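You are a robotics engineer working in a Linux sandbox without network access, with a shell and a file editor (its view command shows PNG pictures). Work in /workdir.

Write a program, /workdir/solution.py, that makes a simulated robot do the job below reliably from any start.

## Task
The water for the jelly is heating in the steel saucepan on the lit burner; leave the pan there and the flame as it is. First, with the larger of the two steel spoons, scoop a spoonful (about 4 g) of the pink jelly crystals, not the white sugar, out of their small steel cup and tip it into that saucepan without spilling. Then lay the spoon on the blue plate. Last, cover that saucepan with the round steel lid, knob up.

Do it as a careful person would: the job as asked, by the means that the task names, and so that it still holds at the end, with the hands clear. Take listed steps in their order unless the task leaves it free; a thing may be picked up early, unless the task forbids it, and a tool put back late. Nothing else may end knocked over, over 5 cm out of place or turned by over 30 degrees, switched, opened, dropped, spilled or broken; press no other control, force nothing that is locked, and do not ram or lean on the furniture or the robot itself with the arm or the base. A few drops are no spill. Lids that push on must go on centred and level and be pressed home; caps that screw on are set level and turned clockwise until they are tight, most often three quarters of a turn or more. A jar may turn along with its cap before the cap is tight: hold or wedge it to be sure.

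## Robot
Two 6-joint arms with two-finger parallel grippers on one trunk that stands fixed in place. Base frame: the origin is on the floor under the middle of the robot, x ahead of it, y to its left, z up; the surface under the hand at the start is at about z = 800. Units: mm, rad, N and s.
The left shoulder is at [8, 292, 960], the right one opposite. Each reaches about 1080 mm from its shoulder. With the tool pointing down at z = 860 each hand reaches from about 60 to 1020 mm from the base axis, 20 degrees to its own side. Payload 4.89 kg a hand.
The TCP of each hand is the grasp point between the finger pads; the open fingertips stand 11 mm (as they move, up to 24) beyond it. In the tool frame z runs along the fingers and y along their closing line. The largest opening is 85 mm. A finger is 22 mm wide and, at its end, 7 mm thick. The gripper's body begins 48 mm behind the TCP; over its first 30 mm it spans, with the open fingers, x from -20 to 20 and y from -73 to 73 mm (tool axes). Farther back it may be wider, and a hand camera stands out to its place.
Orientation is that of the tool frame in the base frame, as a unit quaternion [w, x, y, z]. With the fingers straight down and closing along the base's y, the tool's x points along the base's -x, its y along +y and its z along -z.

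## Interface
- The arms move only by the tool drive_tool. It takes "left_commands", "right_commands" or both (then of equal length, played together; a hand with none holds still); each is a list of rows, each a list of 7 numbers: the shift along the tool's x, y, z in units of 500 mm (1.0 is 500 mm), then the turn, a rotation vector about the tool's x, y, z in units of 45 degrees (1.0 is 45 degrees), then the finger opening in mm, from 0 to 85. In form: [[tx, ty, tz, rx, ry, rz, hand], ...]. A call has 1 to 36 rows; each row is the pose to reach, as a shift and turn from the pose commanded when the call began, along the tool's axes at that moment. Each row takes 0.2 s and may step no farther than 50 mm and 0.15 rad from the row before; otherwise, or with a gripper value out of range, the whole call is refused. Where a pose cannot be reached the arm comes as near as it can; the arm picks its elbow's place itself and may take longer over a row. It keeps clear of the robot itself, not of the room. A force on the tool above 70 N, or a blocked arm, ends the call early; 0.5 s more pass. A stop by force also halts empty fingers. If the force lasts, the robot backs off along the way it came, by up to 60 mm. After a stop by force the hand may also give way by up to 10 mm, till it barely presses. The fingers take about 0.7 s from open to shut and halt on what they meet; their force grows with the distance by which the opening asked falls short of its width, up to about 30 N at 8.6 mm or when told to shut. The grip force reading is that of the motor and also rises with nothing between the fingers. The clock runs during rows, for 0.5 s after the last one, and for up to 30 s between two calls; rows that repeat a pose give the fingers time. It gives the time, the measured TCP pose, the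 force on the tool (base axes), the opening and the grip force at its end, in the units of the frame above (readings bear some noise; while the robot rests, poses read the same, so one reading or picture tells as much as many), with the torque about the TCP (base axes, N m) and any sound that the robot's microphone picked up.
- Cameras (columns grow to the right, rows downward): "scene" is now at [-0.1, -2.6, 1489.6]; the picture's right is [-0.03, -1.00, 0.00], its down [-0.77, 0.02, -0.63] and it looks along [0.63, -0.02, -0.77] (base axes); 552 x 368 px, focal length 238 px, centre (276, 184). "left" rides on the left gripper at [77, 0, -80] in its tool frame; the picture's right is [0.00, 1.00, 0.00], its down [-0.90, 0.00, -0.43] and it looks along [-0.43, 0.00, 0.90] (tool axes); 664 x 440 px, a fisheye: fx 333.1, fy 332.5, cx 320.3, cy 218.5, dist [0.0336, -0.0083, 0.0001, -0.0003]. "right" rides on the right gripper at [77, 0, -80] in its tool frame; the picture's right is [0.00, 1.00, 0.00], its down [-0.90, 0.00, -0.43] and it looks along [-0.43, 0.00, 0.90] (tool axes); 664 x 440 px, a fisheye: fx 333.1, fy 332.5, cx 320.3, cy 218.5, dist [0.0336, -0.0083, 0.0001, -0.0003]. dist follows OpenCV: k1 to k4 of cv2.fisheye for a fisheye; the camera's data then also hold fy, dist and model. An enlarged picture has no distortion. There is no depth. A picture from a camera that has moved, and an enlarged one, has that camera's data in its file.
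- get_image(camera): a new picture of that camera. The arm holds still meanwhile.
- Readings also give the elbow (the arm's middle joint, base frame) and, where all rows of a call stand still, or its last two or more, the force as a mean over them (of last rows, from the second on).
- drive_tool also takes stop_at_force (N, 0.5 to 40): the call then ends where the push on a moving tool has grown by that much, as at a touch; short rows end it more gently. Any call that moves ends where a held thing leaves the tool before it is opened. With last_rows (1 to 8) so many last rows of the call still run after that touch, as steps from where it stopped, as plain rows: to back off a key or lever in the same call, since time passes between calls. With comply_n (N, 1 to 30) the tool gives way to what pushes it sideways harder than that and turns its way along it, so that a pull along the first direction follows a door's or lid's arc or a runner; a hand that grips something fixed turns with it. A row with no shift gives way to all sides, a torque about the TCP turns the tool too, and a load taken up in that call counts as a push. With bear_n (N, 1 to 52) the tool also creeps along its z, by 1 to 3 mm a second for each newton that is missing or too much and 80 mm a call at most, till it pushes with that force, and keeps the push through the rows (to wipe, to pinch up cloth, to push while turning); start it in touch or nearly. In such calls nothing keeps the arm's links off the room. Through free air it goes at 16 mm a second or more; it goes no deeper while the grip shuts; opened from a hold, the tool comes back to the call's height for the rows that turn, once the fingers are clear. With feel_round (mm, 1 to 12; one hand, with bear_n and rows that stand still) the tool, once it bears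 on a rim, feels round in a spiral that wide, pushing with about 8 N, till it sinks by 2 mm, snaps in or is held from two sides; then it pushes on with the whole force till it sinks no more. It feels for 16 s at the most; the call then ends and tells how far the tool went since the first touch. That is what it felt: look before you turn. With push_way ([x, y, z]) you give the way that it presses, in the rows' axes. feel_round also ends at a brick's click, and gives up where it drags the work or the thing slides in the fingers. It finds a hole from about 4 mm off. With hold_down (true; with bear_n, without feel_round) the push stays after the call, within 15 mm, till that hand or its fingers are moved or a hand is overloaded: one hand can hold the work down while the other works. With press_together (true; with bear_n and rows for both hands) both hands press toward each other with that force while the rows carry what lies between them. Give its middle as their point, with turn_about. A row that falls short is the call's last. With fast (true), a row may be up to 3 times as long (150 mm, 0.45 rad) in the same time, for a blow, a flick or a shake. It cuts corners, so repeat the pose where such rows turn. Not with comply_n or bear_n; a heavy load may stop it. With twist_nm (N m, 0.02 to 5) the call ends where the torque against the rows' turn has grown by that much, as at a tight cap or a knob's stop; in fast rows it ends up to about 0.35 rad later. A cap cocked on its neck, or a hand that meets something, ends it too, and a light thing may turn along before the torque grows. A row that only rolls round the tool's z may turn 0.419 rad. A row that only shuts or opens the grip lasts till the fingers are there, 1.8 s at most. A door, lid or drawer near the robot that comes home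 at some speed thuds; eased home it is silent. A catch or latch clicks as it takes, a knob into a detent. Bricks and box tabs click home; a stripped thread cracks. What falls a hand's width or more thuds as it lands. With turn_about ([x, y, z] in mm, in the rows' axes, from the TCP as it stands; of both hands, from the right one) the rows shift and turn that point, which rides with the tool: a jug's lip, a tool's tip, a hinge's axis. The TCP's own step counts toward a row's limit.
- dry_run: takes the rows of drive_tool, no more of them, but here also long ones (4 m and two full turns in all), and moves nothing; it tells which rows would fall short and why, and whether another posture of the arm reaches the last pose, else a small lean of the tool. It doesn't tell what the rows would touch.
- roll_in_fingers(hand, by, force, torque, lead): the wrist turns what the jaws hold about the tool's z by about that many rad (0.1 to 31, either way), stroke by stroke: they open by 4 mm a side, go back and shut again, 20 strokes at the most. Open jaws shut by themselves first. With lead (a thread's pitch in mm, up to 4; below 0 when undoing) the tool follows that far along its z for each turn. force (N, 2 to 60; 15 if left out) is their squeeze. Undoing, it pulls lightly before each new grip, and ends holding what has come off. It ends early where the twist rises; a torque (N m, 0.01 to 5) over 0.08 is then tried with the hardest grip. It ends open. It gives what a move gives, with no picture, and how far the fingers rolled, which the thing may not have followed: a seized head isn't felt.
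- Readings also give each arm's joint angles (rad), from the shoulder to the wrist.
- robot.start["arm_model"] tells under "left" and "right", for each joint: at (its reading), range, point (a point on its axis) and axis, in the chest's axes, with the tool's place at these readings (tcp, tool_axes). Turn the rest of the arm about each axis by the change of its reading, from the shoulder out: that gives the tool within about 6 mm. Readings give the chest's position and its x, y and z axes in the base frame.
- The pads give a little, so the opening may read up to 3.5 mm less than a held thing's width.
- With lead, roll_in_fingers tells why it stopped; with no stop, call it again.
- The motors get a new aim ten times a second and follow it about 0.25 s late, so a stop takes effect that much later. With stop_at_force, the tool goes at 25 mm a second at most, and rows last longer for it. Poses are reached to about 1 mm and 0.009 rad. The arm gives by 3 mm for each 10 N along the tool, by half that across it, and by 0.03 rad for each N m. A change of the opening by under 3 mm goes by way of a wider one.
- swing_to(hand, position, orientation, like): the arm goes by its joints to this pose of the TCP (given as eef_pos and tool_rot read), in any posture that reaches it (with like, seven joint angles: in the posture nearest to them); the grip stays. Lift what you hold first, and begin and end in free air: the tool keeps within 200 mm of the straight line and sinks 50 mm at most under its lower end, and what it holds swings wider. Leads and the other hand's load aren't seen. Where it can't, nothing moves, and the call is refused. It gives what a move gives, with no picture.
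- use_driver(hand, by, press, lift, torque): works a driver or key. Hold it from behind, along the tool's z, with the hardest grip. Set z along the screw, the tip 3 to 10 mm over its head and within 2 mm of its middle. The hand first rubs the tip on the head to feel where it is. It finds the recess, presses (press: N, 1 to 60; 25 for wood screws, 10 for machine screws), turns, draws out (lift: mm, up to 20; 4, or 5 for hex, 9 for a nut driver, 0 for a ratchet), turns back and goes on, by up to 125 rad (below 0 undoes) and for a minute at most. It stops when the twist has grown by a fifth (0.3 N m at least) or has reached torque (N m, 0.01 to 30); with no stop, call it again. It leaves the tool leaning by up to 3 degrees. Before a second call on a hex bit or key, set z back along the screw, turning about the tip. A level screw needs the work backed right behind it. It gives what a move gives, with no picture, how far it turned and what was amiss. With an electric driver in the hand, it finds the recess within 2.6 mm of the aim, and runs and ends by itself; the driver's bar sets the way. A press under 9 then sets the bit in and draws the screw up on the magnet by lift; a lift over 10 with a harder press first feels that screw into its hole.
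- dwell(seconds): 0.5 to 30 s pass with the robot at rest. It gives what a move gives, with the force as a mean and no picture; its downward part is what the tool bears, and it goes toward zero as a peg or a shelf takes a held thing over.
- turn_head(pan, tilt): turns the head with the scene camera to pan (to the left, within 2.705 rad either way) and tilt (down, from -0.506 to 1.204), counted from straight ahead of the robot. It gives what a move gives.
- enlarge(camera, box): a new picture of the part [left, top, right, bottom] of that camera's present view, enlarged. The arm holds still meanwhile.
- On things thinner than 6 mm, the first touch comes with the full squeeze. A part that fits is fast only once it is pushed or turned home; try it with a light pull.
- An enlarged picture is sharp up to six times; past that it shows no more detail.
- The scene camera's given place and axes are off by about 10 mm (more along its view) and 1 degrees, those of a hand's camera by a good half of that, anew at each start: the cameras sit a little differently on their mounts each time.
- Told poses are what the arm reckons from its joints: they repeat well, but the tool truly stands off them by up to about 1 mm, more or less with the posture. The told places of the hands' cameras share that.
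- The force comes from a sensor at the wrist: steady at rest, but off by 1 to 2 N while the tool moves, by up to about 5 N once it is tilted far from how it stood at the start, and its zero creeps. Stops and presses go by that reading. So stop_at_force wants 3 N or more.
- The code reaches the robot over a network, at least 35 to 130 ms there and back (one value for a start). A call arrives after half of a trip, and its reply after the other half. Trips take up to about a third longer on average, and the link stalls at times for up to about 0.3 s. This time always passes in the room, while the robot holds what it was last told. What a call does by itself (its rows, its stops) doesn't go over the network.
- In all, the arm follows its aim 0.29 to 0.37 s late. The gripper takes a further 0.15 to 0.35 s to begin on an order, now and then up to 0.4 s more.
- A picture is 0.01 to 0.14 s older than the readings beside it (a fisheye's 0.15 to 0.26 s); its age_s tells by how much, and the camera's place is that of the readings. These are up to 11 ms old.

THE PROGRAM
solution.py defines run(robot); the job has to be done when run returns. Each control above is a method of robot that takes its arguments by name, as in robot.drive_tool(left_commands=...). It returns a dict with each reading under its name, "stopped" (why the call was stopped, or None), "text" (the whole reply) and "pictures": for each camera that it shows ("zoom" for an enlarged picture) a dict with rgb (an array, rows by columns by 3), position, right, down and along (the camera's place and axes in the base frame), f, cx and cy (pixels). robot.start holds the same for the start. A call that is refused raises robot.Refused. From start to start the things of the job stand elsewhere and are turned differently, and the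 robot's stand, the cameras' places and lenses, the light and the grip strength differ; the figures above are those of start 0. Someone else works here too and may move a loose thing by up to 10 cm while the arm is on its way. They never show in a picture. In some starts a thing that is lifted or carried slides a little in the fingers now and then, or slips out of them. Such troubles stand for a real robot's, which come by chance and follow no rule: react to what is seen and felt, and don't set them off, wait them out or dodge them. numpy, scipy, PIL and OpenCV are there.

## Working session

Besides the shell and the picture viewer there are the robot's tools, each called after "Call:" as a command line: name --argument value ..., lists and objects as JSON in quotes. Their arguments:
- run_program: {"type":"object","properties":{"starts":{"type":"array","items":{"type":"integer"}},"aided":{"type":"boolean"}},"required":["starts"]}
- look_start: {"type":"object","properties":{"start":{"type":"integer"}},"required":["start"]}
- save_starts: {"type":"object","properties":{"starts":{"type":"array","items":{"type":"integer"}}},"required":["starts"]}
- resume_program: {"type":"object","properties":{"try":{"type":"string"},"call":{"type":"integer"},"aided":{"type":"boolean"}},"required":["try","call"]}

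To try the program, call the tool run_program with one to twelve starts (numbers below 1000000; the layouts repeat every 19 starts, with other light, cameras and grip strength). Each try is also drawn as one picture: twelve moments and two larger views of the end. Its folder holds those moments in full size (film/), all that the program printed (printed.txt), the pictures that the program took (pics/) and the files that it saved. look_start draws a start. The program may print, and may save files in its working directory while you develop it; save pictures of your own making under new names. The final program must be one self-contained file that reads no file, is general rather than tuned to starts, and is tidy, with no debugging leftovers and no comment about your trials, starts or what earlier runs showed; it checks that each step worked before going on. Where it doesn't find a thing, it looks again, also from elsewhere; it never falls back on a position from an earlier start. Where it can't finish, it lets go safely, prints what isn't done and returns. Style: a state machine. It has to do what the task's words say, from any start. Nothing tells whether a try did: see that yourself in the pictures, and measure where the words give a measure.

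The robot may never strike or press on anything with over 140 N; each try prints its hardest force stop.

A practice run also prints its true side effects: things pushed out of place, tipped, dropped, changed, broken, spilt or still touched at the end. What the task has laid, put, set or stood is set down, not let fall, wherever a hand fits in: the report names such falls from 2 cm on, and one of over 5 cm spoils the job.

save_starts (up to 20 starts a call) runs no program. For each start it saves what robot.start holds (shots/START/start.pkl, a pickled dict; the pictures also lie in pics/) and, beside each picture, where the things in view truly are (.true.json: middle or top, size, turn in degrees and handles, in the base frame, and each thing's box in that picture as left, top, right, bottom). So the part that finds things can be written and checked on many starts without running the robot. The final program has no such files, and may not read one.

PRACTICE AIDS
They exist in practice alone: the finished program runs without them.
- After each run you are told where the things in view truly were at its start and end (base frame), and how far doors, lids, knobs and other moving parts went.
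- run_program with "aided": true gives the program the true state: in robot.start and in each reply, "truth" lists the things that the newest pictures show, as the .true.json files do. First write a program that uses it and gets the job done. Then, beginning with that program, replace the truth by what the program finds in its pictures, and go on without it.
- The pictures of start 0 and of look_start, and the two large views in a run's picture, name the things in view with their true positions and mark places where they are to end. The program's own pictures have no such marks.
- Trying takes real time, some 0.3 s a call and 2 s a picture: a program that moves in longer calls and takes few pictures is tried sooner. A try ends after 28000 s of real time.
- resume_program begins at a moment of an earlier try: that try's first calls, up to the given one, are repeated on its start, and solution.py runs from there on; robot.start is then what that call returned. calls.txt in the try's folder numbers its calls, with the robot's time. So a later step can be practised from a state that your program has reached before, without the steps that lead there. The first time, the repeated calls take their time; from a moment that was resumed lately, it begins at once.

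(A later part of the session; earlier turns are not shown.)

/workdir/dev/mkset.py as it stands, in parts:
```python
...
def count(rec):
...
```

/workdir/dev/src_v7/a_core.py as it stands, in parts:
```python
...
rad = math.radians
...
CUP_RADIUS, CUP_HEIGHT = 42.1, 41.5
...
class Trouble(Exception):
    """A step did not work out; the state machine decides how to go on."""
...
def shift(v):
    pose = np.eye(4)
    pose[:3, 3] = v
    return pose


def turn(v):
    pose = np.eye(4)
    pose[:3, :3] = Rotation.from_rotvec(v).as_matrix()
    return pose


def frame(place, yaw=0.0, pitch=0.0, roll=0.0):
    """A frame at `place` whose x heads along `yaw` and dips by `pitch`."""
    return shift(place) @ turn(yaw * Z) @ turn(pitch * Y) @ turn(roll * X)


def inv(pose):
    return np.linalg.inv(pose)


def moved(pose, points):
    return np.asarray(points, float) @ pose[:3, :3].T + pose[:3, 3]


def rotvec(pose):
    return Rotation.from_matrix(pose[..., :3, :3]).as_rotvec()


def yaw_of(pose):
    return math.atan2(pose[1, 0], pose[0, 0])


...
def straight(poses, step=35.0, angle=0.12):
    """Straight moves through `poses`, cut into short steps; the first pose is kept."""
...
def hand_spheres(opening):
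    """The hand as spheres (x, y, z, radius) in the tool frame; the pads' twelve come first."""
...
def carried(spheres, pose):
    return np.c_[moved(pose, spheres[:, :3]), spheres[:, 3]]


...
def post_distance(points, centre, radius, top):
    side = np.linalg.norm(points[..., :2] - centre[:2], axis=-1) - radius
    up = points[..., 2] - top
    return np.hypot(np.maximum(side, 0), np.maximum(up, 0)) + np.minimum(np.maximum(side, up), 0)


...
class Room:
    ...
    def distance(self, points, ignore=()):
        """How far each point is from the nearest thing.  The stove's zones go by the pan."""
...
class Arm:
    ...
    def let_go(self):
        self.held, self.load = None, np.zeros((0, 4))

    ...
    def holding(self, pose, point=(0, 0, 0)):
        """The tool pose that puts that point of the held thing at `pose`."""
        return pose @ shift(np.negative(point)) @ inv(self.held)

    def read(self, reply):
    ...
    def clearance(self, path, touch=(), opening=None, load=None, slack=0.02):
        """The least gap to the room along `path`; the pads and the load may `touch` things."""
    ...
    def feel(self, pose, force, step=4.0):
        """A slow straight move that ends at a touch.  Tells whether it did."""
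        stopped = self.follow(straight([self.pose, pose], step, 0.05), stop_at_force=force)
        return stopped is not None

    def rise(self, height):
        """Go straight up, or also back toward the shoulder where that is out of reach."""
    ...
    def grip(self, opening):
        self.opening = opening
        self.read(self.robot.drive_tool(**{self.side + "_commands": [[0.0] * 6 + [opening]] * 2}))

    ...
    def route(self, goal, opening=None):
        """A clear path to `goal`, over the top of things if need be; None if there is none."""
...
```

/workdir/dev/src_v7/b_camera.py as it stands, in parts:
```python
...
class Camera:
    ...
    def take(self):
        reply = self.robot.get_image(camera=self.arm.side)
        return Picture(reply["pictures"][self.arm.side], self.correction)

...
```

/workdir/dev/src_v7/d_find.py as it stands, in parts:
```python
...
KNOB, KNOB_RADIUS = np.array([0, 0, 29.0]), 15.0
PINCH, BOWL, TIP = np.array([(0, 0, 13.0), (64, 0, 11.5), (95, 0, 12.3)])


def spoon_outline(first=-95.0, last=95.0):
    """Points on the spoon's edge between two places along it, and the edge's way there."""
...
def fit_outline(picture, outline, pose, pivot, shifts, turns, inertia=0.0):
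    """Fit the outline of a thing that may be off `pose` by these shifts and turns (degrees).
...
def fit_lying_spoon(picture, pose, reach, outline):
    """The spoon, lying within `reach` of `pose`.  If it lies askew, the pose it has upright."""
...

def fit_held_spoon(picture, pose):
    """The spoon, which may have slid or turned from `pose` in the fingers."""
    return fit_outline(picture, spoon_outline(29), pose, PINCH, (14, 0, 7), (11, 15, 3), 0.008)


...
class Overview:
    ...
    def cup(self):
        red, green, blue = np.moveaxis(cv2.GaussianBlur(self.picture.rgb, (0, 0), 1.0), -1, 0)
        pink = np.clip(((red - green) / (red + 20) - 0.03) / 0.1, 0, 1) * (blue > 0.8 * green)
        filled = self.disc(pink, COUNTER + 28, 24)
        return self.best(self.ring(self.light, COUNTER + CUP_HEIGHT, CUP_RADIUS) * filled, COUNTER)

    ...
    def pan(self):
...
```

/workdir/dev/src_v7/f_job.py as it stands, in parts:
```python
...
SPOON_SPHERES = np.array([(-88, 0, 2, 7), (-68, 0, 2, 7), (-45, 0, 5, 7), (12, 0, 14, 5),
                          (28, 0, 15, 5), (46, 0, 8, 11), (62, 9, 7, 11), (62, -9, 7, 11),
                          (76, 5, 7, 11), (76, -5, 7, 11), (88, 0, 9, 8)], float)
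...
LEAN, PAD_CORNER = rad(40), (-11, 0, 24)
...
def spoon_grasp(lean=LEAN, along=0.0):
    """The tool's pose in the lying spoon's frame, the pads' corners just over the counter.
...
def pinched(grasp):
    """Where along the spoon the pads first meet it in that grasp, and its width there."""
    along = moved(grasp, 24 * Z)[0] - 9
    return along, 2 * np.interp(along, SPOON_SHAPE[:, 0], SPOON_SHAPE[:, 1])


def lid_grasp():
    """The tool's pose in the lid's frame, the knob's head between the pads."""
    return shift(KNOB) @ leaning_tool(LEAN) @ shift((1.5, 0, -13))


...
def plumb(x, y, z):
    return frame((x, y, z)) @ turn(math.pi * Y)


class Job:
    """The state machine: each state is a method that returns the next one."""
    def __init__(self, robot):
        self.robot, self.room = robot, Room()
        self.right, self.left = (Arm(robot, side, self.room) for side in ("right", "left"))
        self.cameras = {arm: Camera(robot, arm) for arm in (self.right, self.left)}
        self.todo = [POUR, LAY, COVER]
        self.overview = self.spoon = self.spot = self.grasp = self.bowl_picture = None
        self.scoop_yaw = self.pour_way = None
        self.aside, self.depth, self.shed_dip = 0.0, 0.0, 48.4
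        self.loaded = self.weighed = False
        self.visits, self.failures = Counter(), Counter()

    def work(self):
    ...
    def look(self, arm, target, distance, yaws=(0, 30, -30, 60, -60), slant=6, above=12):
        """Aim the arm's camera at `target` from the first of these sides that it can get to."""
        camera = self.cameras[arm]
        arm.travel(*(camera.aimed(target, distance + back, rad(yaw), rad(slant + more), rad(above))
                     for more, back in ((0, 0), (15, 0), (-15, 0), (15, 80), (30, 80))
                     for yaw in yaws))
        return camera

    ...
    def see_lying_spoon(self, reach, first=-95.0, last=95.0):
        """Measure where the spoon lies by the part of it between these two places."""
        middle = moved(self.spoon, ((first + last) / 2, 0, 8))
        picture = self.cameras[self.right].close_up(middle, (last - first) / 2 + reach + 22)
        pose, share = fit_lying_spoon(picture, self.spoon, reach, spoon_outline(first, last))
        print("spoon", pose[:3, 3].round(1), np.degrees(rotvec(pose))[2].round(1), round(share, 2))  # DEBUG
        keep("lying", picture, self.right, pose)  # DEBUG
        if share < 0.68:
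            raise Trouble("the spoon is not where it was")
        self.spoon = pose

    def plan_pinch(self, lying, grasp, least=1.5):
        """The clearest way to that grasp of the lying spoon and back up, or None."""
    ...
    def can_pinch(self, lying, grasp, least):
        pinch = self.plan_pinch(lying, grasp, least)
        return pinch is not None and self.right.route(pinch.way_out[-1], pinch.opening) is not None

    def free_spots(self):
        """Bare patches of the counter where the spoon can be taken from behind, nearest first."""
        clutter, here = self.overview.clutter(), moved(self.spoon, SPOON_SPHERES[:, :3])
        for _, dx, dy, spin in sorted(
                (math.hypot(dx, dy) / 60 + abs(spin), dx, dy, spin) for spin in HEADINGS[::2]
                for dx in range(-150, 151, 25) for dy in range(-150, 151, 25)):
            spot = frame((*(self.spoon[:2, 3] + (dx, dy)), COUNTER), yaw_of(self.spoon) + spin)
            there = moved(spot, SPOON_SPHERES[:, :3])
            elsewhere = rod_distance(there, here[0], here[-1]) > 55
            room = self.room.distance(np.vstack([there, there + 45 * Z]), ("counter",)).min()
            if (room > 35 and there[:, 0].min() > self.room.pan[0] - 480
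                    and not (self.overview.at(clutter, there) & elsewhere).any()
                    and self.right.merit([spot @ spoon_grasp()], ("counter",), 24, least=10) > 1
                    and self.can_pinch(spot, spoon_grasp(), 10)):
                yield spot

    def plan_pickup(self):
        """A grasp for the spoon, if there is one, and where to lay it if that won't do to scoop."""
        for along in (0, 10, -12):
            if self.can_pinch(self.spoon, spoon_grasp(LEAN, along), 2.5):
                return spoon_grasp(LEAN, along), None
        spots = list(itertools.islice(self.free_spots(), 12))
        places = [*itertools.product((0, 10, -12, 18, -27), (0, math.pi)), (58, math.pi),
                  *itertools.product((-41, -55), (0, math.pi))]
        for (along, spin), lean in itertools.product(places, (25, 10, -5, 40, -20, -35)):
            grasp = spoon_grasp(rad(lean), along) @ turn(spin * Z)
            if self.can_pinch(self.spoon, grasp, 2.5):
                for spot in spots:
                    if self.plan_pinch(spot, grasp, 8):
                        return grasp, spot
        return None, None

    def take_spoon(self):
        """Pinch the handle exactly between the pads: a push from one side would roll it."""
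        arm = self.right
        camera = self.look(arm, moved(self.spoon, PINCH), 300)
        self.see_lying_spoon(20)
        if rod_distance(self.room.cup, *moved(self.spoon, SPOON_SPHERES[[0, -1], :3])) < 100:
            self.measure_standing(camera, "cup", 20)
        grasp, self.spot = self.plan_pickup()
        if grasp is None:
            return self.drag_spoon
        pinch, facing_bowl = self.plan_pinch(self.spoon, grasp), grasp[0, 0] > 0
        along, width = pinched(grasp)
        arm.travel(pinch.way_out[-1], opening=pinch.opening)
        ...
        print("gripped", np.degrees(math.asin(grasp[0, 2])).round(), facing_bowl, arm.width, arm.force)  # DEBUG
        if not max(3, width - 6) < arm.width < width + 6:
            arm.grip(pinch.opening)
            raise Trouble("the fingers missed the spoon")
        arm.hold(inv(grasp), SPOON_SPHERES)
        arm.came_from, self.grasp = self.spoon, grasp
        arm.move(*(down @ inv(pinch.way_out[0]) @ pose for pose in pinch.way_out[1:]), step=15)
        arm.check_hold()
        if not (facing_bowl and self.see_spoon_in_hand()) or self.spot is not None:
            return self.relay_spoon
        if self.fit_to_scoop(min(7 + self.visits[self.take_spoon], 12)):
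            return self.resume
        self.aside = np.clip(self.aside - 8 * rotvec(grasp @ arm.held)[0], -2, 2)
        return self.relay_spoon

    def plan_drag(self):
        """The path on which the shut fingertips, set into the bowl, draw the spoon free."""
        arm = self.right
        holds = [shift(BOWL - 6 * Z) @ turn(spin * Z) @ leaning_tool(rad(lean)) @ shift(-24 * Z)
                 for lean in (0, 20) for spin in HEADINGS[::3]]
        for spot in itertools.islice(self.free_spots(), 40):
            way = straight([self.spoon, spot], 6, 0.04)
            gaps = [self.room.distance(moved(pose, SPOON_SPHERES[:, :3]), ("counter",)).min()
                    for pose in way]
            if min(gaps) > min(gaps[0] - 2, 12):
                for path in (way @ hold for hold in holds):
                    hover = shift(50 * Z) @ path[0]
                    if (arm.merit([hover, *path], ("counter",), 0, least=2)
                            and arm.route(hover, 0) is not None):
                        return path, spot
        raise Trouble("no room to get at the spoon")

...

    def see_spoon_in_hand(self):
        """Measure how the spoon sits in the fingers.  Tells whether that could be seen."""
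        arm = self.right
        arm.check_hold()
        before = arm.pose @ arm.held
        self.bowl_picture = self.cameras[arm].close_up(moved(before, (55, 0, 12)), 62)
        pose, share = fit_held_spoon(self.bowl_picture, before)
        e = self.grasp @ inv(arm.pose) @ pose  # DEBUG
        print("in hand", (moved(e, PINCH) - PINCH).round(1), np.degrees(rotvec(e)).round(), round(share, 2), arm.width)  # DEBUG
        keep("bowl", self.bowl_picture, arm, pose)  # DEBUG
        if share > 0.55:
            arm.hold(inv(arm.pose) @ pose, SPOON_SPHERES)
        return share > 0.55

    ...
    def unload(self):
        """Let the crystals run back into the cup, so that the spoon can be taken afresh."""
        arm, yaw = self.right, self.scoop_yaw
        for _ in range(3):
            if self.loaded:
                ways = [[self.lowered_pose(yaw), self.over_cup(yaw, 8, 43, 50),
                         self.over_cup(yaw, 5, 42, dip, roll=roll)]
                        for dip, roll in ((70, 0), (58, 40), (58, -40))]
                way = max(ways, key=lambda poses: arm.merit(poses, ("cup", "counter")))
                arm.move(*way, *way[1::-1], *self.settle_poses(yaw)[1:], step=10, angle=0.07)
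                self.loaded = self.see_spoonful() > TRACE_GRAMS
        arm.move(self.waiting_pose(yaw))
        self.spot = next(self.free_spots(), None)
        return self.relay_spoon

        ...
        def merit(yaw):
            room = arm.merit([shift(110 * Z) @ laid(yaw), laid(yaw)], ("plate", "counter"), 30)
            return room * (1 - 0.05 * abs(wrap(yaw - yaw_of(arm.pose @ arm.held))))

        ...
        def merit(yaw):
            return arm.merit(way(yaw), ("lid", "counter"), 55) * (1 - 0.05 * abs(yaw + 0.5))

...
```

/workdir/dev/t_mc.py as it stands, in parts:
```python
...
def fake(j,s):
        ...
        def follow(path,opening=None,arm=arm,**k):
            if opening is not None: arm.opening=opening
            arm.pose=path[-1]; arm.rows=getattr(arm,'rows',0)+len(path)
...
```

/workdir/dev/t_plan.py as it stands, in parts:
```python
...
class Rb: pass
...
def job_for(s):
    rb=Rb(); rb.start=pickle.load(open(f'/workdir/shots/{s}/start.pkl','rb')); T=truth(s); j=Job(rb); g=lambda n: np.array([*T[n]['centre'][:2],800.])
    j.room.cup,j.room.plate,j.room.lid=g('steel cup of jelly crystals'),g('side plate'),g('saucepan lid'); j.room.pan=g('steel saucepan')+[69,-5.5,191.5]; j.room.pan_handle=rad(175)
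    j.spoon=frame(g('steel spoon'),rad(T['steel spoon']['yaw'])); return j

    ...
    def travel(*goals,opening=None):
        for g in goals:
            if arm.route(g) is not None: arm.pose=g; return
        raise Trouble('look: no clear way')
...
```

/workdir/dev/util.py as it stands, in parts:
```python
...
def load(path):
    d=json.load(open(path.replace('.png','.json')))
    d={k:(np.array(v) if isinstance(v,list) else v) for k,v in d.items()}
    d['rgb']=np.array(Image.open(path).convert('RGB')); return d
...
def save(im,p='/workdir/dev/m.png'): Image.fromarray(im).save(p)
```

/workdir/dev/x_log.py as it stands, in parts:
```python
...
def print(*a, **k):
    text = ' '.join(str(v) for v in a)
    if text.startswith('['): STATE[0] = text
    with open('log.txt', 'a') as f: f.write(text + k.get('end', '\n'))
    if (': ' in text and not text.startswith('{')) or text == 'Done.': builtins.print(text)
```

```bash
cd /workdir && python3 - <<'EOF'
def sub(f, a, b):
    s=open(f).read()
    assert s.count(a)==1, (f,a,s.count(a))
    open(f,'w').write(s.replace(a,b))
f='src/d_find.py'
sub(f,'''PINCH, BOWL, TIP = np.array([(0, 0, 13.0), (64, 0, 11.5), (95, 0, 12.3)])
''','''HANDLE_END, PINCH, BOWL, TIP = np.array([(-69, 0, 1), (0, 0, 13), (64, 0, 11.5), (95, 0, 12.3)])
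OVERTURNED = frame(17.7 * Z, 0, rad(2.6), math.pi)
''')
sub(f,'''def fit_held_spoon(picture, pose):''','''def fit_overturned_spoon(picture, pose, reach, outline):
    """The same for a spoon that lies upside down, on its neck and tip."""
    points, ways = outline
    return fit_outline(picture, (moved(OVERTURNED, points), ways @ OVERTURNED[:3, :3].T), pose,
                       0 * Z, (reach, reach, 0), (0, 0, 0.45 * reach + 1.3))


def fit_held_spoon(picture, pose):''')
f='src/f_job.py'
sub(f,'''def lid_grasp():''','''def righting_poses(spot, grasp):
    """Stand the overturned spoon on its tip and swing the handle down, turning in the pads."""
    hold = shift(-HANDLE_END) @ inv(OVERTURNED) @ grasp
    return [spot @ frame(85 * X, 0, rad(dip)) @ shift(HANDLE_END - TIP) @ turn(rad(pivot) * Y) @ hold
            for dip, pivot in np.linspace((62, 0), (13, 102), 8)]


def lid_grasp():''')
sub(f,'''        self.loaded = self.weighed = False
        self.visits,''','''        self.overturned = self.loaded = self.weighed = False
        self.visits,''')
sub(f,'''        pose, share = fit_lying_spoon(picture, self.spoon, reach, spoon_outline(first, last))
        print("spoon", pose[:3, 3].round(1), np.degrees(rotvec(pose))[2].round(1), round(share, 2))  # DEBUG
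''','''        fits = [fit(picture, self.spoon, reach, spoon_outline(first, last))
                for fit in (fit_lying_spoon, fit_overturned_spoon)]
        if last - first > 180:
            self.overturned = bool(fits[1][1] > max(fits[0][1], 0.92))
        pose, share = fits[self.overturned]
        print("spoon", pose[:3, 3].round(1), np.degrees(rotvec(pose))[2].round(1), round(share, 2), "over", self.overturned, round(fits[0][1], 2), round(fits[1][1], 2))  # DEBUG
''')
sub(f,'''        for along in (0, 10, -12):
            if self.can_pinch(self.spoon, spoon_grasp(LEAN, along), 2.5):
                return spoon_grasp(LEAN, along), None
''','''        for along in (HANDLE_END[0],) if self.overturned else (0, 10, -12):
            if self.can_pinch(self.spoon, spoon_grasp(LEAN, along), 2.5):
                return spoon_grasp(LEAN, along), None
''')
sub(f,'''        for (along, spin), lean in itertools.product(places, (25, 10, -5, 40, -20, -35)):
''','''        if self.overturned:
            places.reverse()
        for (along, spin), lean in itertools.product(places, (25, 10, -5, 40, -20, -35)):
''')
sub(f,'''        camera = self.look(arm, moved(self.spoon, PINCH), 300)
''','''        sides = np.roll((0, 30, -30, 60, -60), -self.failures[self.take_spoon])
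        camera = self.look(arm, moved(self.spoon, PINCH), 300, sides)
''')
sub(f,'''        if not (facing_bowl and self.see_spoon_in_hand()) or self.spot is not None:
''','''        if self.overturned:
            return self.right_spoon if self.spot is None else self.relay_spoon
        if not (facing_bowl and self.see_spoon_in_hand()) or self.spot is not None:
''')
sub(f,'''    def see_spoon_in_hand(self):''','''    def right_spoon(self):
        """Lay the overturned spoon over onto its back."""
        arm = self.right
        for spot in itertools.islice(self.free_spots(), 150):
            way = righting_poses(spot, self.grasp)
            hover = shift(30 * Z) @ way[0]
            if (arm.merit([hover, *way], ("counter",), load=arm.load[:0])
                    and arm.route(hover) is not None):
                break
        else:
            raise Trouble("no room to turn the spoon over")
        arm.travel(hover)
        if not arm.feel(shift(-15 * Z) @ way[0], 3, 2.0):
            raise Trouble("the spoon's tip missed the counter")
        print("tip down", (arm.pose - way[0])[:3, 3].round(1), arm.force, spot[:2, 3], np.degrees(yaw_of(spot)))  # DEBUG
        for pose in way[1:]:  # DEBUG
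            arm.follow(straight([arm.pose, pose], 5, 0.05), stop_at_force=20)  # DEBUG
            print(arm.force, arm.width, (arm.pose - pose)[:3, 3].round(1))  # DEBUG
            self.cameras[arm].take()  # DEBUG
        stopped = arm.follow(straight([arm.pose, *way[1:]][::7], 5, 0.05), stop_at_force=20)
        arm.grip(arm.width + 17)
        arm.let_go()
        arm.rise(60)
        self.spoon = spot
        return self.take_spoon

    def see_spoon_in_hand(self):''')
EOF
cat > dev/x_flip.py <<'EOF'


class Proxy:
    def __init__(self, robot, start):
        self._r, self.start = robot, start
    def __getattr__(self, k):
        return getattr(self._r, k)


def run(robot):
    builtins.print(list(robot.start.keys()))
    job = Job(Proxy(robot, pickle.load(open('/workdir/shots/112/start.pkl', 'rb'))))
    reply = robot.dwell(seconds=0.5)
    for arm in (job.right, job.left):
        arm.read(reply)
    job.go_to_cup = job.give_up
    job.work()
EOF
cat > dev/t_flip.py <<'EOF'
from t_mc import *
import builtins
n=ok=0
for s in range(19):
    rng=np.random.default_rng(s)
    j=job_for(s); fake(j,s); a=j.right
    for rep in range(3):
        while True:
            p=frame((*(j.room.cup[:2]+rng.uniform((-100,-250),(150,50))),800),rng.uniform(-3.14,3.14)); pts=carried(SPOON_SPHERES,p)
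            if (j.room.distance(pts[:,:3],('counter',))-pts[:,3]).min()>2 and p[0,3]>j.room.pan[0]-440: j.spoon=p; break
        a.let_go(); a.opening=30; a.pose=plumb(480,-160,1260); j.overturned=True; note=''; t=time.time(); n+=1
        try:
            for k in range(3):
                j.look(a,moved(j.spoon,PINCH),300)
                grasp,spot=j.plan_pickup()
                if grasp is None: raise Trouble('drag')
                pn=j.plan_pinch(j.spoon,grasp); a.travel(pn.way_out[-1],opening=pn.opening)
                a.hold(inv(grasp),SPOON_SPHERES); a.opening=0; a.pose=pn.way_out[-1]; j.grasp=grasp
                if spot is None: break
                note+=' relay'; a.travel(shift(45*Z)@a.holding(spot)); a.let_go(); a.opening=24; j.spoon=spot
            else: raise Trouble('loop')
            for c,spot in enumerate(itertools.islice(j.free_spots(),150)):
                way=righting_poses(spot,grasp); hover=shift(30*Z)@way[0]
                if a.merit([hover,*way],("counter",),load=a.load[:0]) and a.route(hover) is not None: break
            else: raise Trouble('no spot')
            ok+=1; note+=f' spot#{c} yaw {np.degrees(yaw_of(spot)):.0f} rows {len(a.route(hover))}'
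        except Trouble as e: note+=' FAIL '+str(e)
        builtins.print(s,p[:2,3].round(),round(np.degrees(yaw_of(p))),note,round(time.time()-t,1),flush=True)
builtins.print(ok,n)
EOF
dev/build.sh dev/x_log.py dev/x_flip.py; head -20 dev/t_plan.py; cd dev; timeout 500 python3 t_flip.py
```

```text
1652 solution.py
from u2 import *
import json
class Rb: pass
def truth(s):
    T={}
    for c in ['scene','left','right']:
        for t in json.load(open(f'/workdir/shots/{s}/pics/000_{c}.true.json'))['things']: T.setdefault(t['name'],t)
    return T
def job_for(s):
    rb=Rb(); rb.start=pickle.load(open(f'/workdir/shots/{s}/start.pkl','rb')); T=truth(s); j=Job(rb); g=lambda n: np.array([*T[n]['centre'][:2],800.])
    j.room.cup,j.room.plate,j.room.lid=g('steel cup of jelly crystals'),g('side plate'),g('saucepan lid'); j.room.pan=g('steel saucepan')+[69,-5.5,191.5]; j.room.pan_handle=rad(175)
    j.spoon=frame(g('steel spoon'),rad(T['steel spoon']['yaw'])); return j

def look_only(j,arm,target,distance):
    def travel(*goals,opening=None):
        for g in goals:
            if arm.route(g) is not None: arm.pose=g; return
        raise Trouble('look: no clear way')
    arm.travel=travel; j.look(arm,target,distance)
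if __name__=='__main__':
0 [ 555. -109.] -165  relay relay relay FAIL loop 1.1
0 [ 610. -180.] 83  spot#0 yaw 103 rows 34 0.1
0 [471. -63.] -170  relay spot#0 yaw 150 rows 32 0.5
1 [619. -25.] 173  relay relay relay FAIL loop 1.4
1 [ 618. -123.] 169  relay relay relay FAIL loop 1.1
1 [559. -12.] -15  spot#26 yaw 5 rows 30 2.1
2 [480. -71.] 113  spot#0 yaw 113 rows 32 0.1
2 [438.  19.] 82  spot#1 yaw 82 rows 27 0.1
2 [579.   8.] -126  relay relay relay FAIL loop 1.7
3 [ 512. -125.] -24  spot#29 yaw 16 rows 33 1.0
3 [394. -36.] 6  relay relay relay FAIL loop 1.1
3 [540. -65.] -179  relay relay relay FAIL loop 1.3
4 [493. 149.] -44  relay relay relay FAIL loop 1.4
4 [521. 105.] -50  spot#1 yaw -70 rows 35 0.2
4 [516.  33.] 166  relay spot#1 yaw 126 rows 28 0.6
5 [ 548. -155.] -42  spot#23 yaw 38 rows 30 1.9
5 [ 579. -157.] -162  relay relay relay FAIL loop 1.2
5 [647.  90.] -98  FAIL drag 0.9
6 [531. -48.] 65  relay spot#0 yaw 65 rows 32 0.5
6 [574. -17.] 46  relay spot#0 yaw 46 rows 32 0.6
6 [552.  15.] -141  relay relay relay FAIL loop 1.5
7 [483.  -5.] -80  spot#0 yaw -100 rows 34 0.1
7 [430.  38.] 2  relay spot#2 yaw 22 rows 31 0.9
7 [595.  93.] 5  relay spot#0 yaw 65 rows 34 0.7
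8 [549. 296.] -39  relay relay relay FAIL loop 1.3
8 [461. 147.] -141  relay relay relay FAIL loop 1.0
8 [472. 107.] -87  spot#2 yaw -67 rows 28 0.1
9 [521. -69.] -156  relay relay relay FAIL loop 1.6
9 [505. -32.] -8  spot#35 yaw -68 rows 39 1.8
9 [444.  75.] -132  spot#5 yaw -92 rows 31 0.3
10 [577. -95.] 118  relay relay spot#0 yaw 98 rows 32 1.2
10 [577.  91.] -58  spot#4 yaw -78 rows 31 0.3
10 [ 571. -114.] 88  FAIL drag 0.5
11 [454.  26.] 4  relay relay relay FAIL loop 1.1
11 [465.  -2.] -130  relay relay relay FAIL loop 1.4
11 [496. 116.] 4  relay spot#0 yaw 24 rows 40 0.7
12 [472. -79.] -97  spot#2 yaw -97 rows 32 0.2
12 [ 595. -149.] 143  relay relay relay FAIL loop 1.1
12 [ 454. -107.] -30  spot#6 yaw 10 rows 33 0.8
13 [529. -47.] 161  relay relay spot#0 yaw 141 rows 32 0.8
13 [485.  61.] 114  spot#0 yaw 114 rows 32 0.1
13 [566.  85.] -138  relay relay relay FAIL loop 1.5
14 [573. -37.] 73  spot#0 yaw 73 rows 32 0.1
14 [580.  47.] 17  spot#9 yaw 17 rows 32 5.7
14 [492. -76.] 54  spot#2 yaw 74 rows 34 0.1
15 [542.  88.] -56  relay spot#8 yaw -76 rows 35 1.0
15 [549. -53.] -15  spot#8 yaw -75 rows 42 1.1
15 [613.  77.] 124  relay spot#0 yaw 84 rows 31 0.9
16 [484. 120.] -146  relay relay relay FAIL loop 1.3
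16 [429. 177.] -172  relay spot#0 yaw 128 rows 32 0.7
16 [543.  46.] 70  spot#0 yaw 70 rows 36 0.1
17 [494. -15.] -41  spot#31 yaw 19 rows 32 2.4
17 [517.  91.] -17  spot#4 yaw 23 rows 33 0.8
17 [453.  28.] 130  spot#0 yaw 130 rows 32 0.1
18 [467. 121.] -9  relay relay relay FAIL loop 1.2
18 [533. 215.] 161  relay spot#0 yaw 61 rows 33 0.7
18 [462. 139.] -134  relay relay relay FAIL loop 1.0
36 57
```

```bash
cd /workdir && python3 - <<'EOF'
def sub(f, a, b):
    s=open(f).read()
    assert s.count(a)==1, (f,a,s.count(a))
    open(f,'w').write(s.replace(a,b))
f='src/f_job.py'
sub(f,'''    def free_spots(self):
        """Bare patches of the counter where the spoon can be taken from behind, nearest first."""
''','''    def free_spots(self, grasp):
        """Bare patches of the counter where the spoon can be taken so, nearest first."""
''')
sub(f,'''                    and self.right.merit([spot @ spoon_grasp()], ("counter",), 24, least=10) > 1
                    and self.can_pinch(spot, spoon_grasp(), 10)):
''','''                    and self.right.merit([spot @ grasp], ("counter",), 24, least=10) > 1
                    and self.can_pinch(spot, grasp, 10)):
''')
sub(f,'''        for along in (HANDLE_END[0],) if self.overturned else (0, 10, -12):
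            if self.can_pinch(self.spoon, spoon_grasp(LEAN, along), 2.5):
                return spoon_grasp(LEAN, along), None
        spots = list(itertools.islice(self.free_spots(), 12))
''','''        for grasp in self.good_grasps():
            if self.can_pinch(self.spoon, grasp, 2.5):
                return grasp, None
        spots = list(itertools.islice(self.free_spots(self.good_grasps()[0]), 12))
''')
sub(f,'''    def plan_pickup(self):''','''    def good_grasps(self):
        """The grasps to scoop with or, if the spoon lies upside down, the one to turn it with."""
        alongs = (HANDLE_END[0],) if self.overturned else (0, 10, -12)
        return [spoon_grasp(LEAN, along) for along in alongs]

    def plan_pickup(self):''')
sub(f,'''itertools.islice(self.free_spots(), 40)''','''itertools.islice(self.free_spots(self.good_grasps()[0]), 40)''')
sub(f,'''itertools.islice(self.free_spots(), 150)''','''itertools.islice(self.free_spots(spoon_grasp()), 150)''')
sub(f,'''next(self.free_spots(), None)''','''next(self.free_spots(spoon_grasp()), None)''')
sub('dev/t_flip.py','j.free_spots()','j.free_spots(spoon_grasp())')
EOF
dev/build.sh dev/x_log.py dev/x_flip.py; cd dev; timeout 500 python3 t_flip.py | grep -v "spot#[0-9] "
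```

```text
1657 solution.py
1 [559. -12.] -15  spot#26 yaw 5 rows 30 1.9
3 [ 512. -125.] -24  spot#29 yaw 16 rows 33 0.9
5 [ 548. -155.] -42  spot#23 yaw 38 rows 30 1.6
5 [ 579. -157.] -162  relay spot#35 yaw -102 rows 29 1.5
5 [647.  90.] -98  FAIL drag 0.7
6 [552.  15.] -141  relay spot#11 yaw -101 rows 32 0.9
8 [461. 147.] -141  relay spot#22 yaw -61 rows 26 1.0
9 [505. -32.] -8  spot#35 yaw -68 rows 39 1.8
10 [ 571. -114.] 88  FAIL drag 0.4
13 [566.  85.] -138  relay spot#18 yaw -58 rows 33 1.7
15 [542.  88.] -56  relay spot#19 yaw -76 rows 31 0.9
17 [494. -15.] -41  spot#31 yaw 19 rows 32 2.1
18 [462. 139.] -134  relay spot#28 yaw -94 rows 31 1.1
55 57
```

Call:
resume_program --try "027_start112" --call 98 --aided true

```text
start 112: the program ran to its end; ended at 447 s after 95 calls; force stops 0; side effects: crystals cup was pushed out of place; picture: runs/029_start112/film.png
truly, at the start (base frame, mm): steel spoon middle [548.0, -20.0, 809.0], turned 18.0 degrees; steel cup of jelly crystals middle [502.0, 171.0, 821.0], turned -47.0 degrees; steel saucepan middle [797.0, 56.0, 970.0], turned 175.0 degrees; side plate middle [472.0, -230.0, 810.0], turned -75.0 degrees; saucepan lid middle [542.0, 570.0, 816.0], turned 5.0 degrees
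truly, at the end (base frame, mm): steel spoon middle [579.0, 145.0, 809.0], turned 62.0 degrees; steel cup of jelly crystals middle [455.0, 267.0, 821.0], turned -39.0 degrees; steel saucepan middle [797.0, 56.0, 970.0], turned 175.0 degrees; side plate middle [472.0, -230.0, 810.0], turned -75.0 degrees; saucepan lid middle [542.0, 570.0, 816.0], turned 5.0 degrees
truly, parts that move: left burner knob turns from 0 (shut) to 140 (open) degrees: 90 at the start, 90 to 90 on the way, 90 at the end; right burner knob turns from 0 (shut) to 140 (open) degrees: 0 at the start, 0 to 0 on the way, 0 at the end; right crockery cupboard door turns from 0 (shut) to 108 (open) degrees: 0 at the start, 0 to 0 on the way, 0 at the end
['stopped', 'text', 'time', 'left_eef_pos', 'left_tool_rot', 'left_contact_force', 'left_torque', 'left_gripper_width', 'left_finger_force', 'left_joint angles', 'left_elbow', 'right_eef_pos', 'right_tool_rot', 'right_contact_force', 'right_torque', 'right_gripper_width', 'right_finger_force', 'right_joint angles', 'right_elbow', 'chest position', 'chest axes', 'head pan, tilt', 'taken', 'truth', 'pictures', 'arm_model']
take_spoon: the cup is not where it was
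Not done: tip the crystals into the pan; lay the spoon on the plate; cover the pan
```

```bash
cd /workdir && cut -c1-220 runs/029_start112/log.txt; ls runs/029_start112/pics | grep png | paste -sd' '
```

```text
[survey] {'cup': (0.72, array([490., 170.])), 'plate': (0.7, array([ 474., -232.])), 'lid': (0.81, array([528., 574.])), 'spoon': (0.73, array([594., 146.]))}
[find_pan] pan 0.68 [870.   52.  991.5]
[resume] [calibrate_right] view 1.0 view 1.0 view 1.0 view 1.0 calibrated [503.  169.8 841.5] [ 0.7 -1.9  4.4] 0.35
measure pan 1.0 [867.3  50.2 991.5] [-2.7 -1.8  0. ] 0.52
[take_spoon] lying roll 11.0 0.85 0.88 spoon [599.1 139.2 800. ] -139.6 0.97 over True 0.85 0.97
measure cup 1.0 [502.5 169.  841.5] [-0.5 -0.8  0. ] 0.27
lying roll 5.0 0.78 0.79 spoon [598.8 139.6 800. ] -139.3 0.9 over True 0.78 0.9
aside 0.88
lying roll 9.0 0.75 0.75 spoon [599.3 139.3 800. ] -138.8 0.84 over True 0.75 0.84
aside -0.38
reached [ 0.58  0.19 -0.12]
gripped -5.0 True 11.2 [0.5 0.  0.5]
[relay_spoon] set down [ 0.3 -0.1  9.1] [ 0.5 -0.9  2.1]
[take_spoon] lying roll -10.0 0.93 0.98 spoon [600.1 141.5 800. ] 60.4 0.99 over True 0.93 0.99
measure cup 0.09 take_spoon: the cup is not where it was
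[recover] [survey] {'cup': (0.72, array([442., 266.])), 'plate': (0.73, array([ 474., -234.])), 'lid': (0.81, array([528., 574.])), 'spoon': (0.81, array([586., 142.]))}
[resume] [take_spoon] lying roll -10.0 0.9 0.99 spoon [600.4 141.4 800. ] 60.5 1.0 over True 0.99 1.0
lying roll 0.0 0.94 0.94 spoon [600.9 142.2 800. ] 60.5 0.98 over True 0.94 0.98
aside -0.16
lying roll 7.0 0.73 0.8 spoon [602.4 144.8 800. ] 60.5 0.97 over True 0.73 0.97
aside 0.11
reached [0.05 0.28 0.09]
gripped 40.0 True 12.1 [-0.1  1.3  0.9]
[right_spoon] tip down [-0.4  0.1 -7.7] [0.1 1.3 0.8] [577.37398467 144.83361105] 60.504992031931465
[-0.3  1.8  1.2] 12.1 [ 0.2 -0.4  0.9]
[0.6 0.6 4.2] 12.1 [ 0.1 -0.6  0.7]
[-0.4 -0.1  4.4] 12.1 [-0.3  0.4 -1.1]
[-0.2  0.1  1.6] 12.1 [0.2 0.4 0.4]
[-0.1 -0.1  2.3] 12.1 [ 0.6 -0.   0.5]
[-0.3  0.2  1.5] 12.1 [-0.2 -0.3 -0.5]
[0.5 0.2 0.7] 12.1 [ 0.4  0.9 -0.1]
[take_spoon] lying roll -13.0 0.85 0.9 spoon [576.4 143.5 800. ] 61.2 0.9 over False 0.9 0.88
lying roll -11.0 0.71 0.92 spoon [577.1 144.7 800. ] 61.0 0.92 over False 0.92 0.69
aside -0.88
lying roll -11.0 0.73 0.86 spoon [577.6 145.7 800. ] 60.8 0.86 over False 0.86 0.7
aside -0.71
reached [-0.23  0.25 -0.92]
gripped 40.0 True 7.1 [0.  1.2 0.7]
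in hand [-2.3 -0.1  1.2] [ 3.  2. -1.] 0.79 7.1
bite 13.5 2.9
[resume] [give_up] set down [ 0.3  0.1 11.3] [0.3 1.3 0.9]
Not done: tip the crystals into the pan; lay the spoon on the plate; cover the pan
124_left.png 127_right.png 129_left.png 133_right.png 136_zoom.png 138_zoom.png 142_zoom.png 144_zoom.png 145_zoom.png 147_zoom.png 149_zoom.png 150_zoom.png 153_zoom.png 156_zoom.png 168_zoom.png 169_zoom.png 173_right.png 176_left.png 179_zoom.png 182_zoom.png 185_zoom.png 194_right.png 196_right.png 198_right.png 200_right.png 202_right.png 204_right.png 206_right.png 212_zoom.png 214_zoom.png 217_zoom.png 222_zoom.png
```

View /workdir/runs/029_start112/film.png

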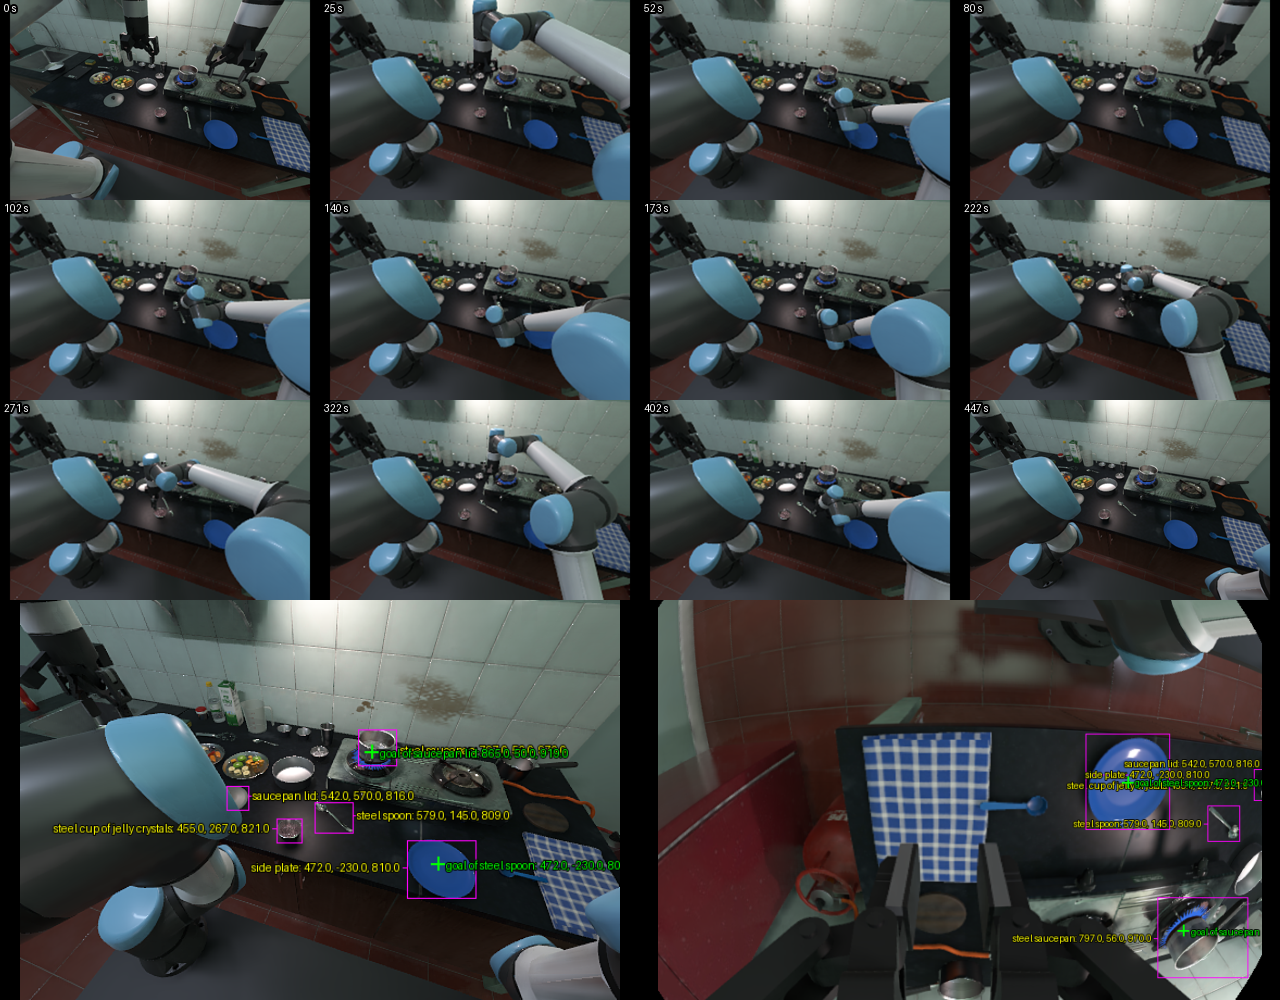

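```bash
cd /workdir && sed -n 128,146p runs/029_start112/calls.txt; ls runs/029_start112 runs/029_start112/film; python3 - <<'EOF'
from PIL import Image
d='/workdir/runs/029_start112/pics/'
n=['156_zoom','168_zoom','169_zoom','194_right','198_right','202_right','204_right','206_right','212_zoom']
M=Image.new('RGB',(1560,1170))
for i,k in enumerate(n):
    im=Image.open(d+k+'.png').convert('RGB'); im.thumbnail((520,390)); im=im.point(lambda v:int(255*(v/255)**0.7)); M.paste(im,(i%3*520,i//3*390))
M.save('/tmp/m.png')
EOF
```

```text
128 298.1 s drive_tool
129 299.8 s drive_tool
130 301.9 s drive_tool
131 307.4 s drive_tool
132 309.5 s drive_tool
133 312.9 s drive_tool
134 314.4 s drive_tool
135 316.4 s drive_tool
136 321.7 s drive_tool
137 321.7 s enlarge
138 324.7 s enlarge
139 325.8 s dwell
140 327.7 s drive_tool
141 331.0 s drive_tool
142 331.1 s get_image
143 338.9 s drive_tool
144 339.0 s get_image
145 347.0 s drive_tool
146 350.3 s drive_tool
runs/029_start112:
calls.txt
film
film.png
kept.pkl
log.txt
pics
printed.txt
solution.py

runs/029_start112/film:
00_0s.png
01_25s.png
02_52s.png
03_80s.png
04_102s.png
05_140s.png
06_173s.png
07_222s.png
08_271s.png
09_322s.png
10_402s.png
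11_447s.png
```

View /tmp/m.png

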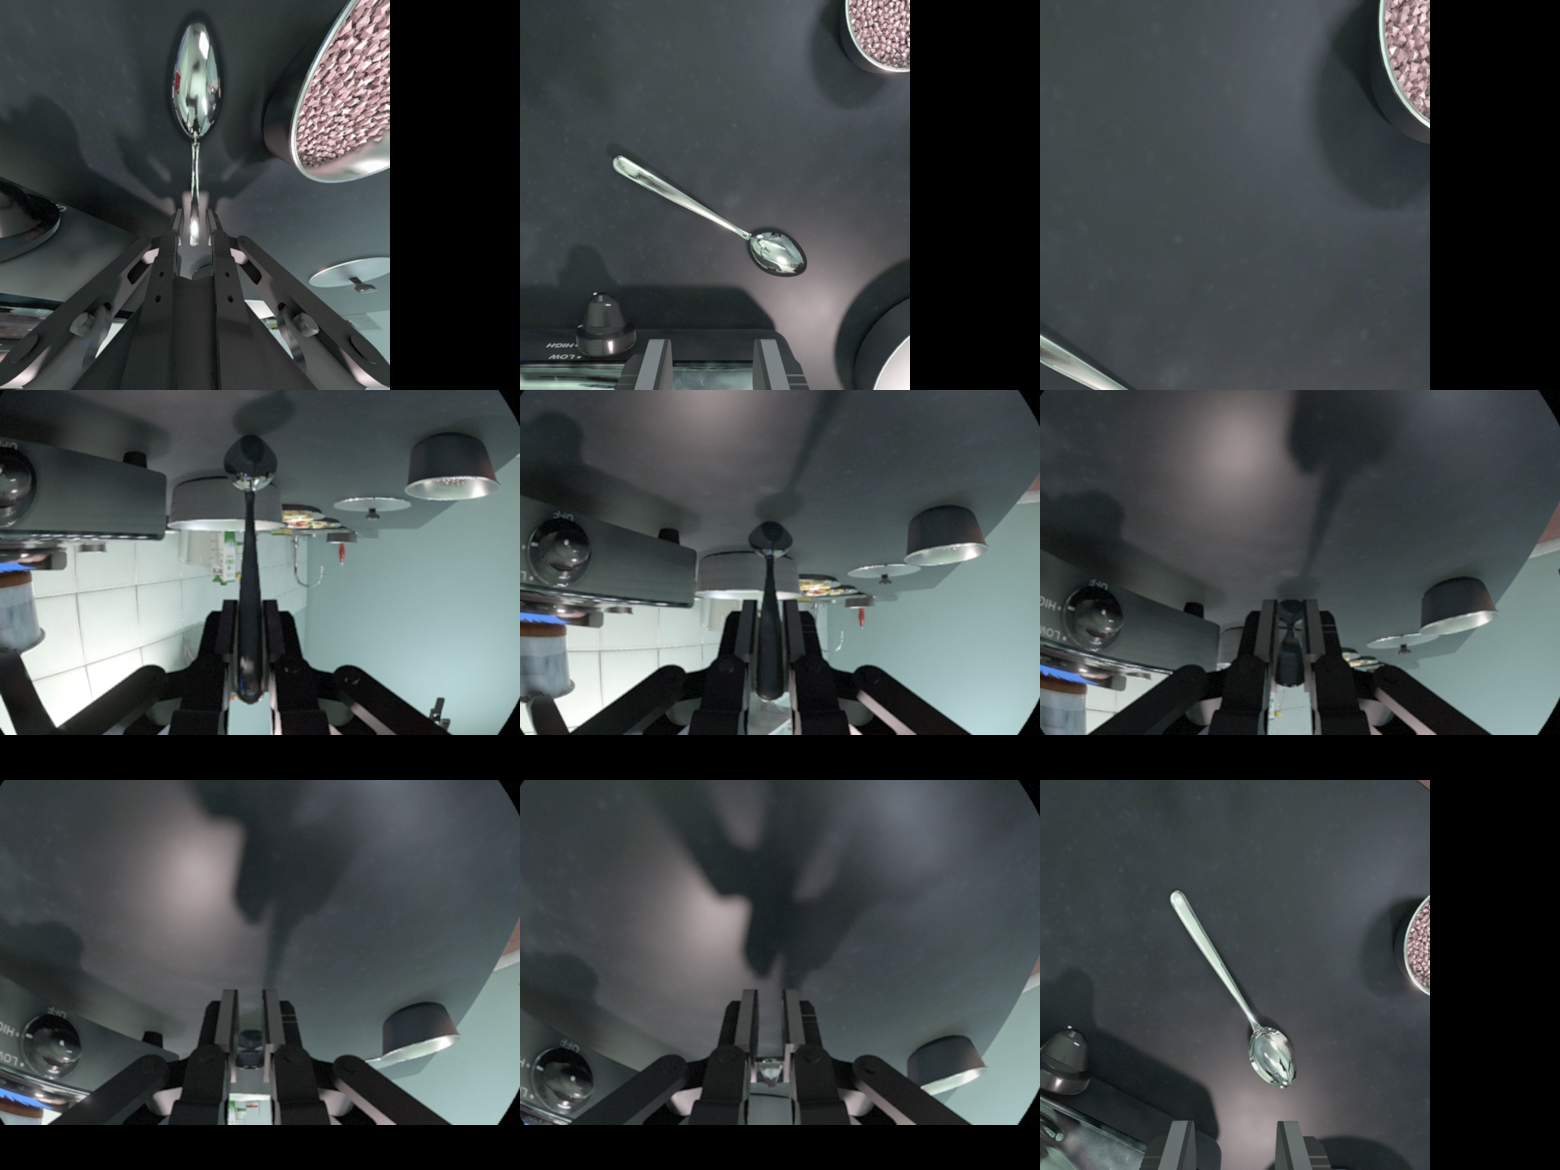

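```bash
cd /workdir/dev && cat > t_112.py <<'EOF'
from t_mc import *
import builtins
print=builtins.print
j=job_for(112); fake(j,112); a=j.right
j.room.cup=np.array([502.5,169,800]); j.room.pan=np.array([867.3,50.2,991.5])
K=[k for k in pickle.load(open('/workdir/runs/029_start112/kept.pkl','rb')) if k['tag']=='lying']
j.spoon=K[0]['spoon']; j.overturned=True; a.pose=K[0]['tool']; a.opening=30
grasp,spot=j.plan_pickup(); print(np.degrees(math.asin(grasp[0,2])),grasp[0,0]>0,pinched(grasp),spot[:2,3],np.degrees(yaw_of(spot)))
spot=K[3]['spoon']
pn=j.plan_pinch(j.spoon,grasp); a.pose=pn.way_out[-1]; a.hold(inv(grasp),SPOON_SPHERES); a.opening=0
print('way out',[(inv(j.spoon)@p@inv(grasp))[:3,3].round() for p in pn.way_out])
goal=shift(45*Z)@a.holding(spot); path=a.route(goal); print(a.clearance(a.pose),a.clearance(goal),a.clearance(path))
for p in path:
    sp=p@a.held; pts=moved(sp@OVERTURNED,spoon_outline()[0]); hs=carried(hand_spheres(11),p)
    d=post_distance(pts,j.room.cup,CUP_RADIUS,842)
    print(p[:3,3].round(),'yaw',round(np.degrees(yaw_of(sp))),'tip',moved(sp@OVERTURNED,TIP).round(),'spoon-cup',d.min().round(),'hand-cup',(post_distance(hs[:,:3],j.room.cup,CUP_RADIUS,842)-hs[:,3]).min().round(),'model',round(a.clearance(p)))
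EOF
python3 t_112.py
```

```text
-5.000000000000001 True (np.float64(-60.61009019923361), np.float64(11.624403607969343)) [599.08 139.18] 60.43547048159162
way out [array([-0.,  0., -0.]), array([-0.,  0.,  5.]), array([-0.,  0.,  8.]), array([-0.,  0., 45.])]
22.238365017713022 35.329030972683356 22.238365017713022
[637. 171. 871.] yaw -140 tip [527.  78. 846.] spoon-cup 25.0 hand-cup 78.0 model 22
[637. 171. 895.] yaw -140 tip [527.  78. 871.] spoon-cup 39.0 hand-cup 84.0 model 22
[637. 171. 920.] yaw -140 tip [527.  78. 895.] spoon-cup 60.0 hand-cup 96.0 model 23
[629. 169. 921.] yaw -147 tip [508.  90. 897.] spoon-cup 58.0 hand-cup 90.0 model 25
[622. 167. 921.] yaw -154 tip [492. 103. 899.] spoon-cup 57.0 hand-cup 85.0 model 24
[614. 165. 921.] yaw -160 tip [478. 117. 900.] spoon-cup 56.0 hand-cup 81.0 model 26
[606. 163. 922.] yaw -168 tip [465. 132. 902.] spoon-cup 57.0 hand-cup 76.0 model 32
[599. 160. 922.] yaw -174 tip [455. 147. 904.] spoon-cup 58.0 hand-cup 72.0 model 40
[591. 158. 922.] yaw 178 tip [446. 162. 905.] spoon-cup 58.0 hand-cup 68.0 model 51
[583. 155. 923.] yaw 172 tip [440. 177. 906.] spoon-cup 59.0 hand-cup 65.0 model 49
[576. 152. 923.] yaw 165 tip [436. 191. 908.] spoon-cup 60.0 hand-cup 61.0 model 48
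[568. 149. 923.] yaw 158 tip [434. 205. 908.] spoon-cup 60.0 hand-cup 59.0 model 48
[560. 146. 923.] yaw 151 tip [433. 218. 909.] spoon-cup 61.0 hand-cup 57.0 model 50
[552. 143. 923.] yaw 144 tip [435. 229. 909.] spoon-cup 61.0 hand-cup 57.0 model 53
[544. 140. 923.] yaw 137 tip [438. 240. 909.] spoon-cup 61.0 hand-cup 56.0 model 53
[536. 137. 923.] yaw 130 tip [443. 248. 909.] spoon-cup 61.0 hand-cup 56.0 model 52
[528. 134. 923.] yaw 123 tip [449. 255. 908.] spoon-cup 60.0 hand-cup 56.0 model 51
[520. 130. 923.] yaw 116 tip [457. 261. 908.] spoon-cup 60.0 hand-cup 56.0 model 51
[512. 126. 923.] yaw 109 tip [465. 264. 906.] spoon-cup 59.0 hand-cup 56.0 model 51
[504. 123. 922.] yaw 102 tip [474. 264. 905.] spoon-cup 59.0 hand-cup 55.0 model 52
[496. 119. 922.] yaw 95 tip [483. 263. 904.] spoon-cup 58.0 hand-cup 55.0 model 52
[488. 115. 922.] yaw 88 tip [493. 260. 902.] spoon-cup 57.0 hand-cup 55.0 model 52
[480. 111. 921.] yaw 81 tip [502. 254. 900.] spoon-cup 56.0 hand-cup 56.0 model 52
[472. 107. 921.] yaw 74 tip [511. 246. 899.] spoon-cup 54.0 hand-cup 57.0 model 50
[464. 103. 921.] yaw 67 tip [519. 236. 897.] spoon-cup 53.0 hand-cup 60.0 model 49
[456.  98. 920.] yaw 60 tip [527. 224. 895.] spoon-cup 52.0 hand-cup 64.0 model 48
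[486.  98. 908.] yaw 60 tip [557. 224. 883.] spoon-cup 40.0 hand-cup 46.0 model 35
[516.  98. 895.] yaw 60 tip [587. 224. 871.] spoon-cup 28.0 hand-cup 34.0 model 29
[546.  98. 883.] yaw 60 tip [617. 224. 858.] spoon-cup 34.0 hand-cup 32.0 model 36
[576.  98. 871.] yaw 60 tip [647. 224. 846.] spoon-cup 54.0 hand-cup 46.0 model 35
```

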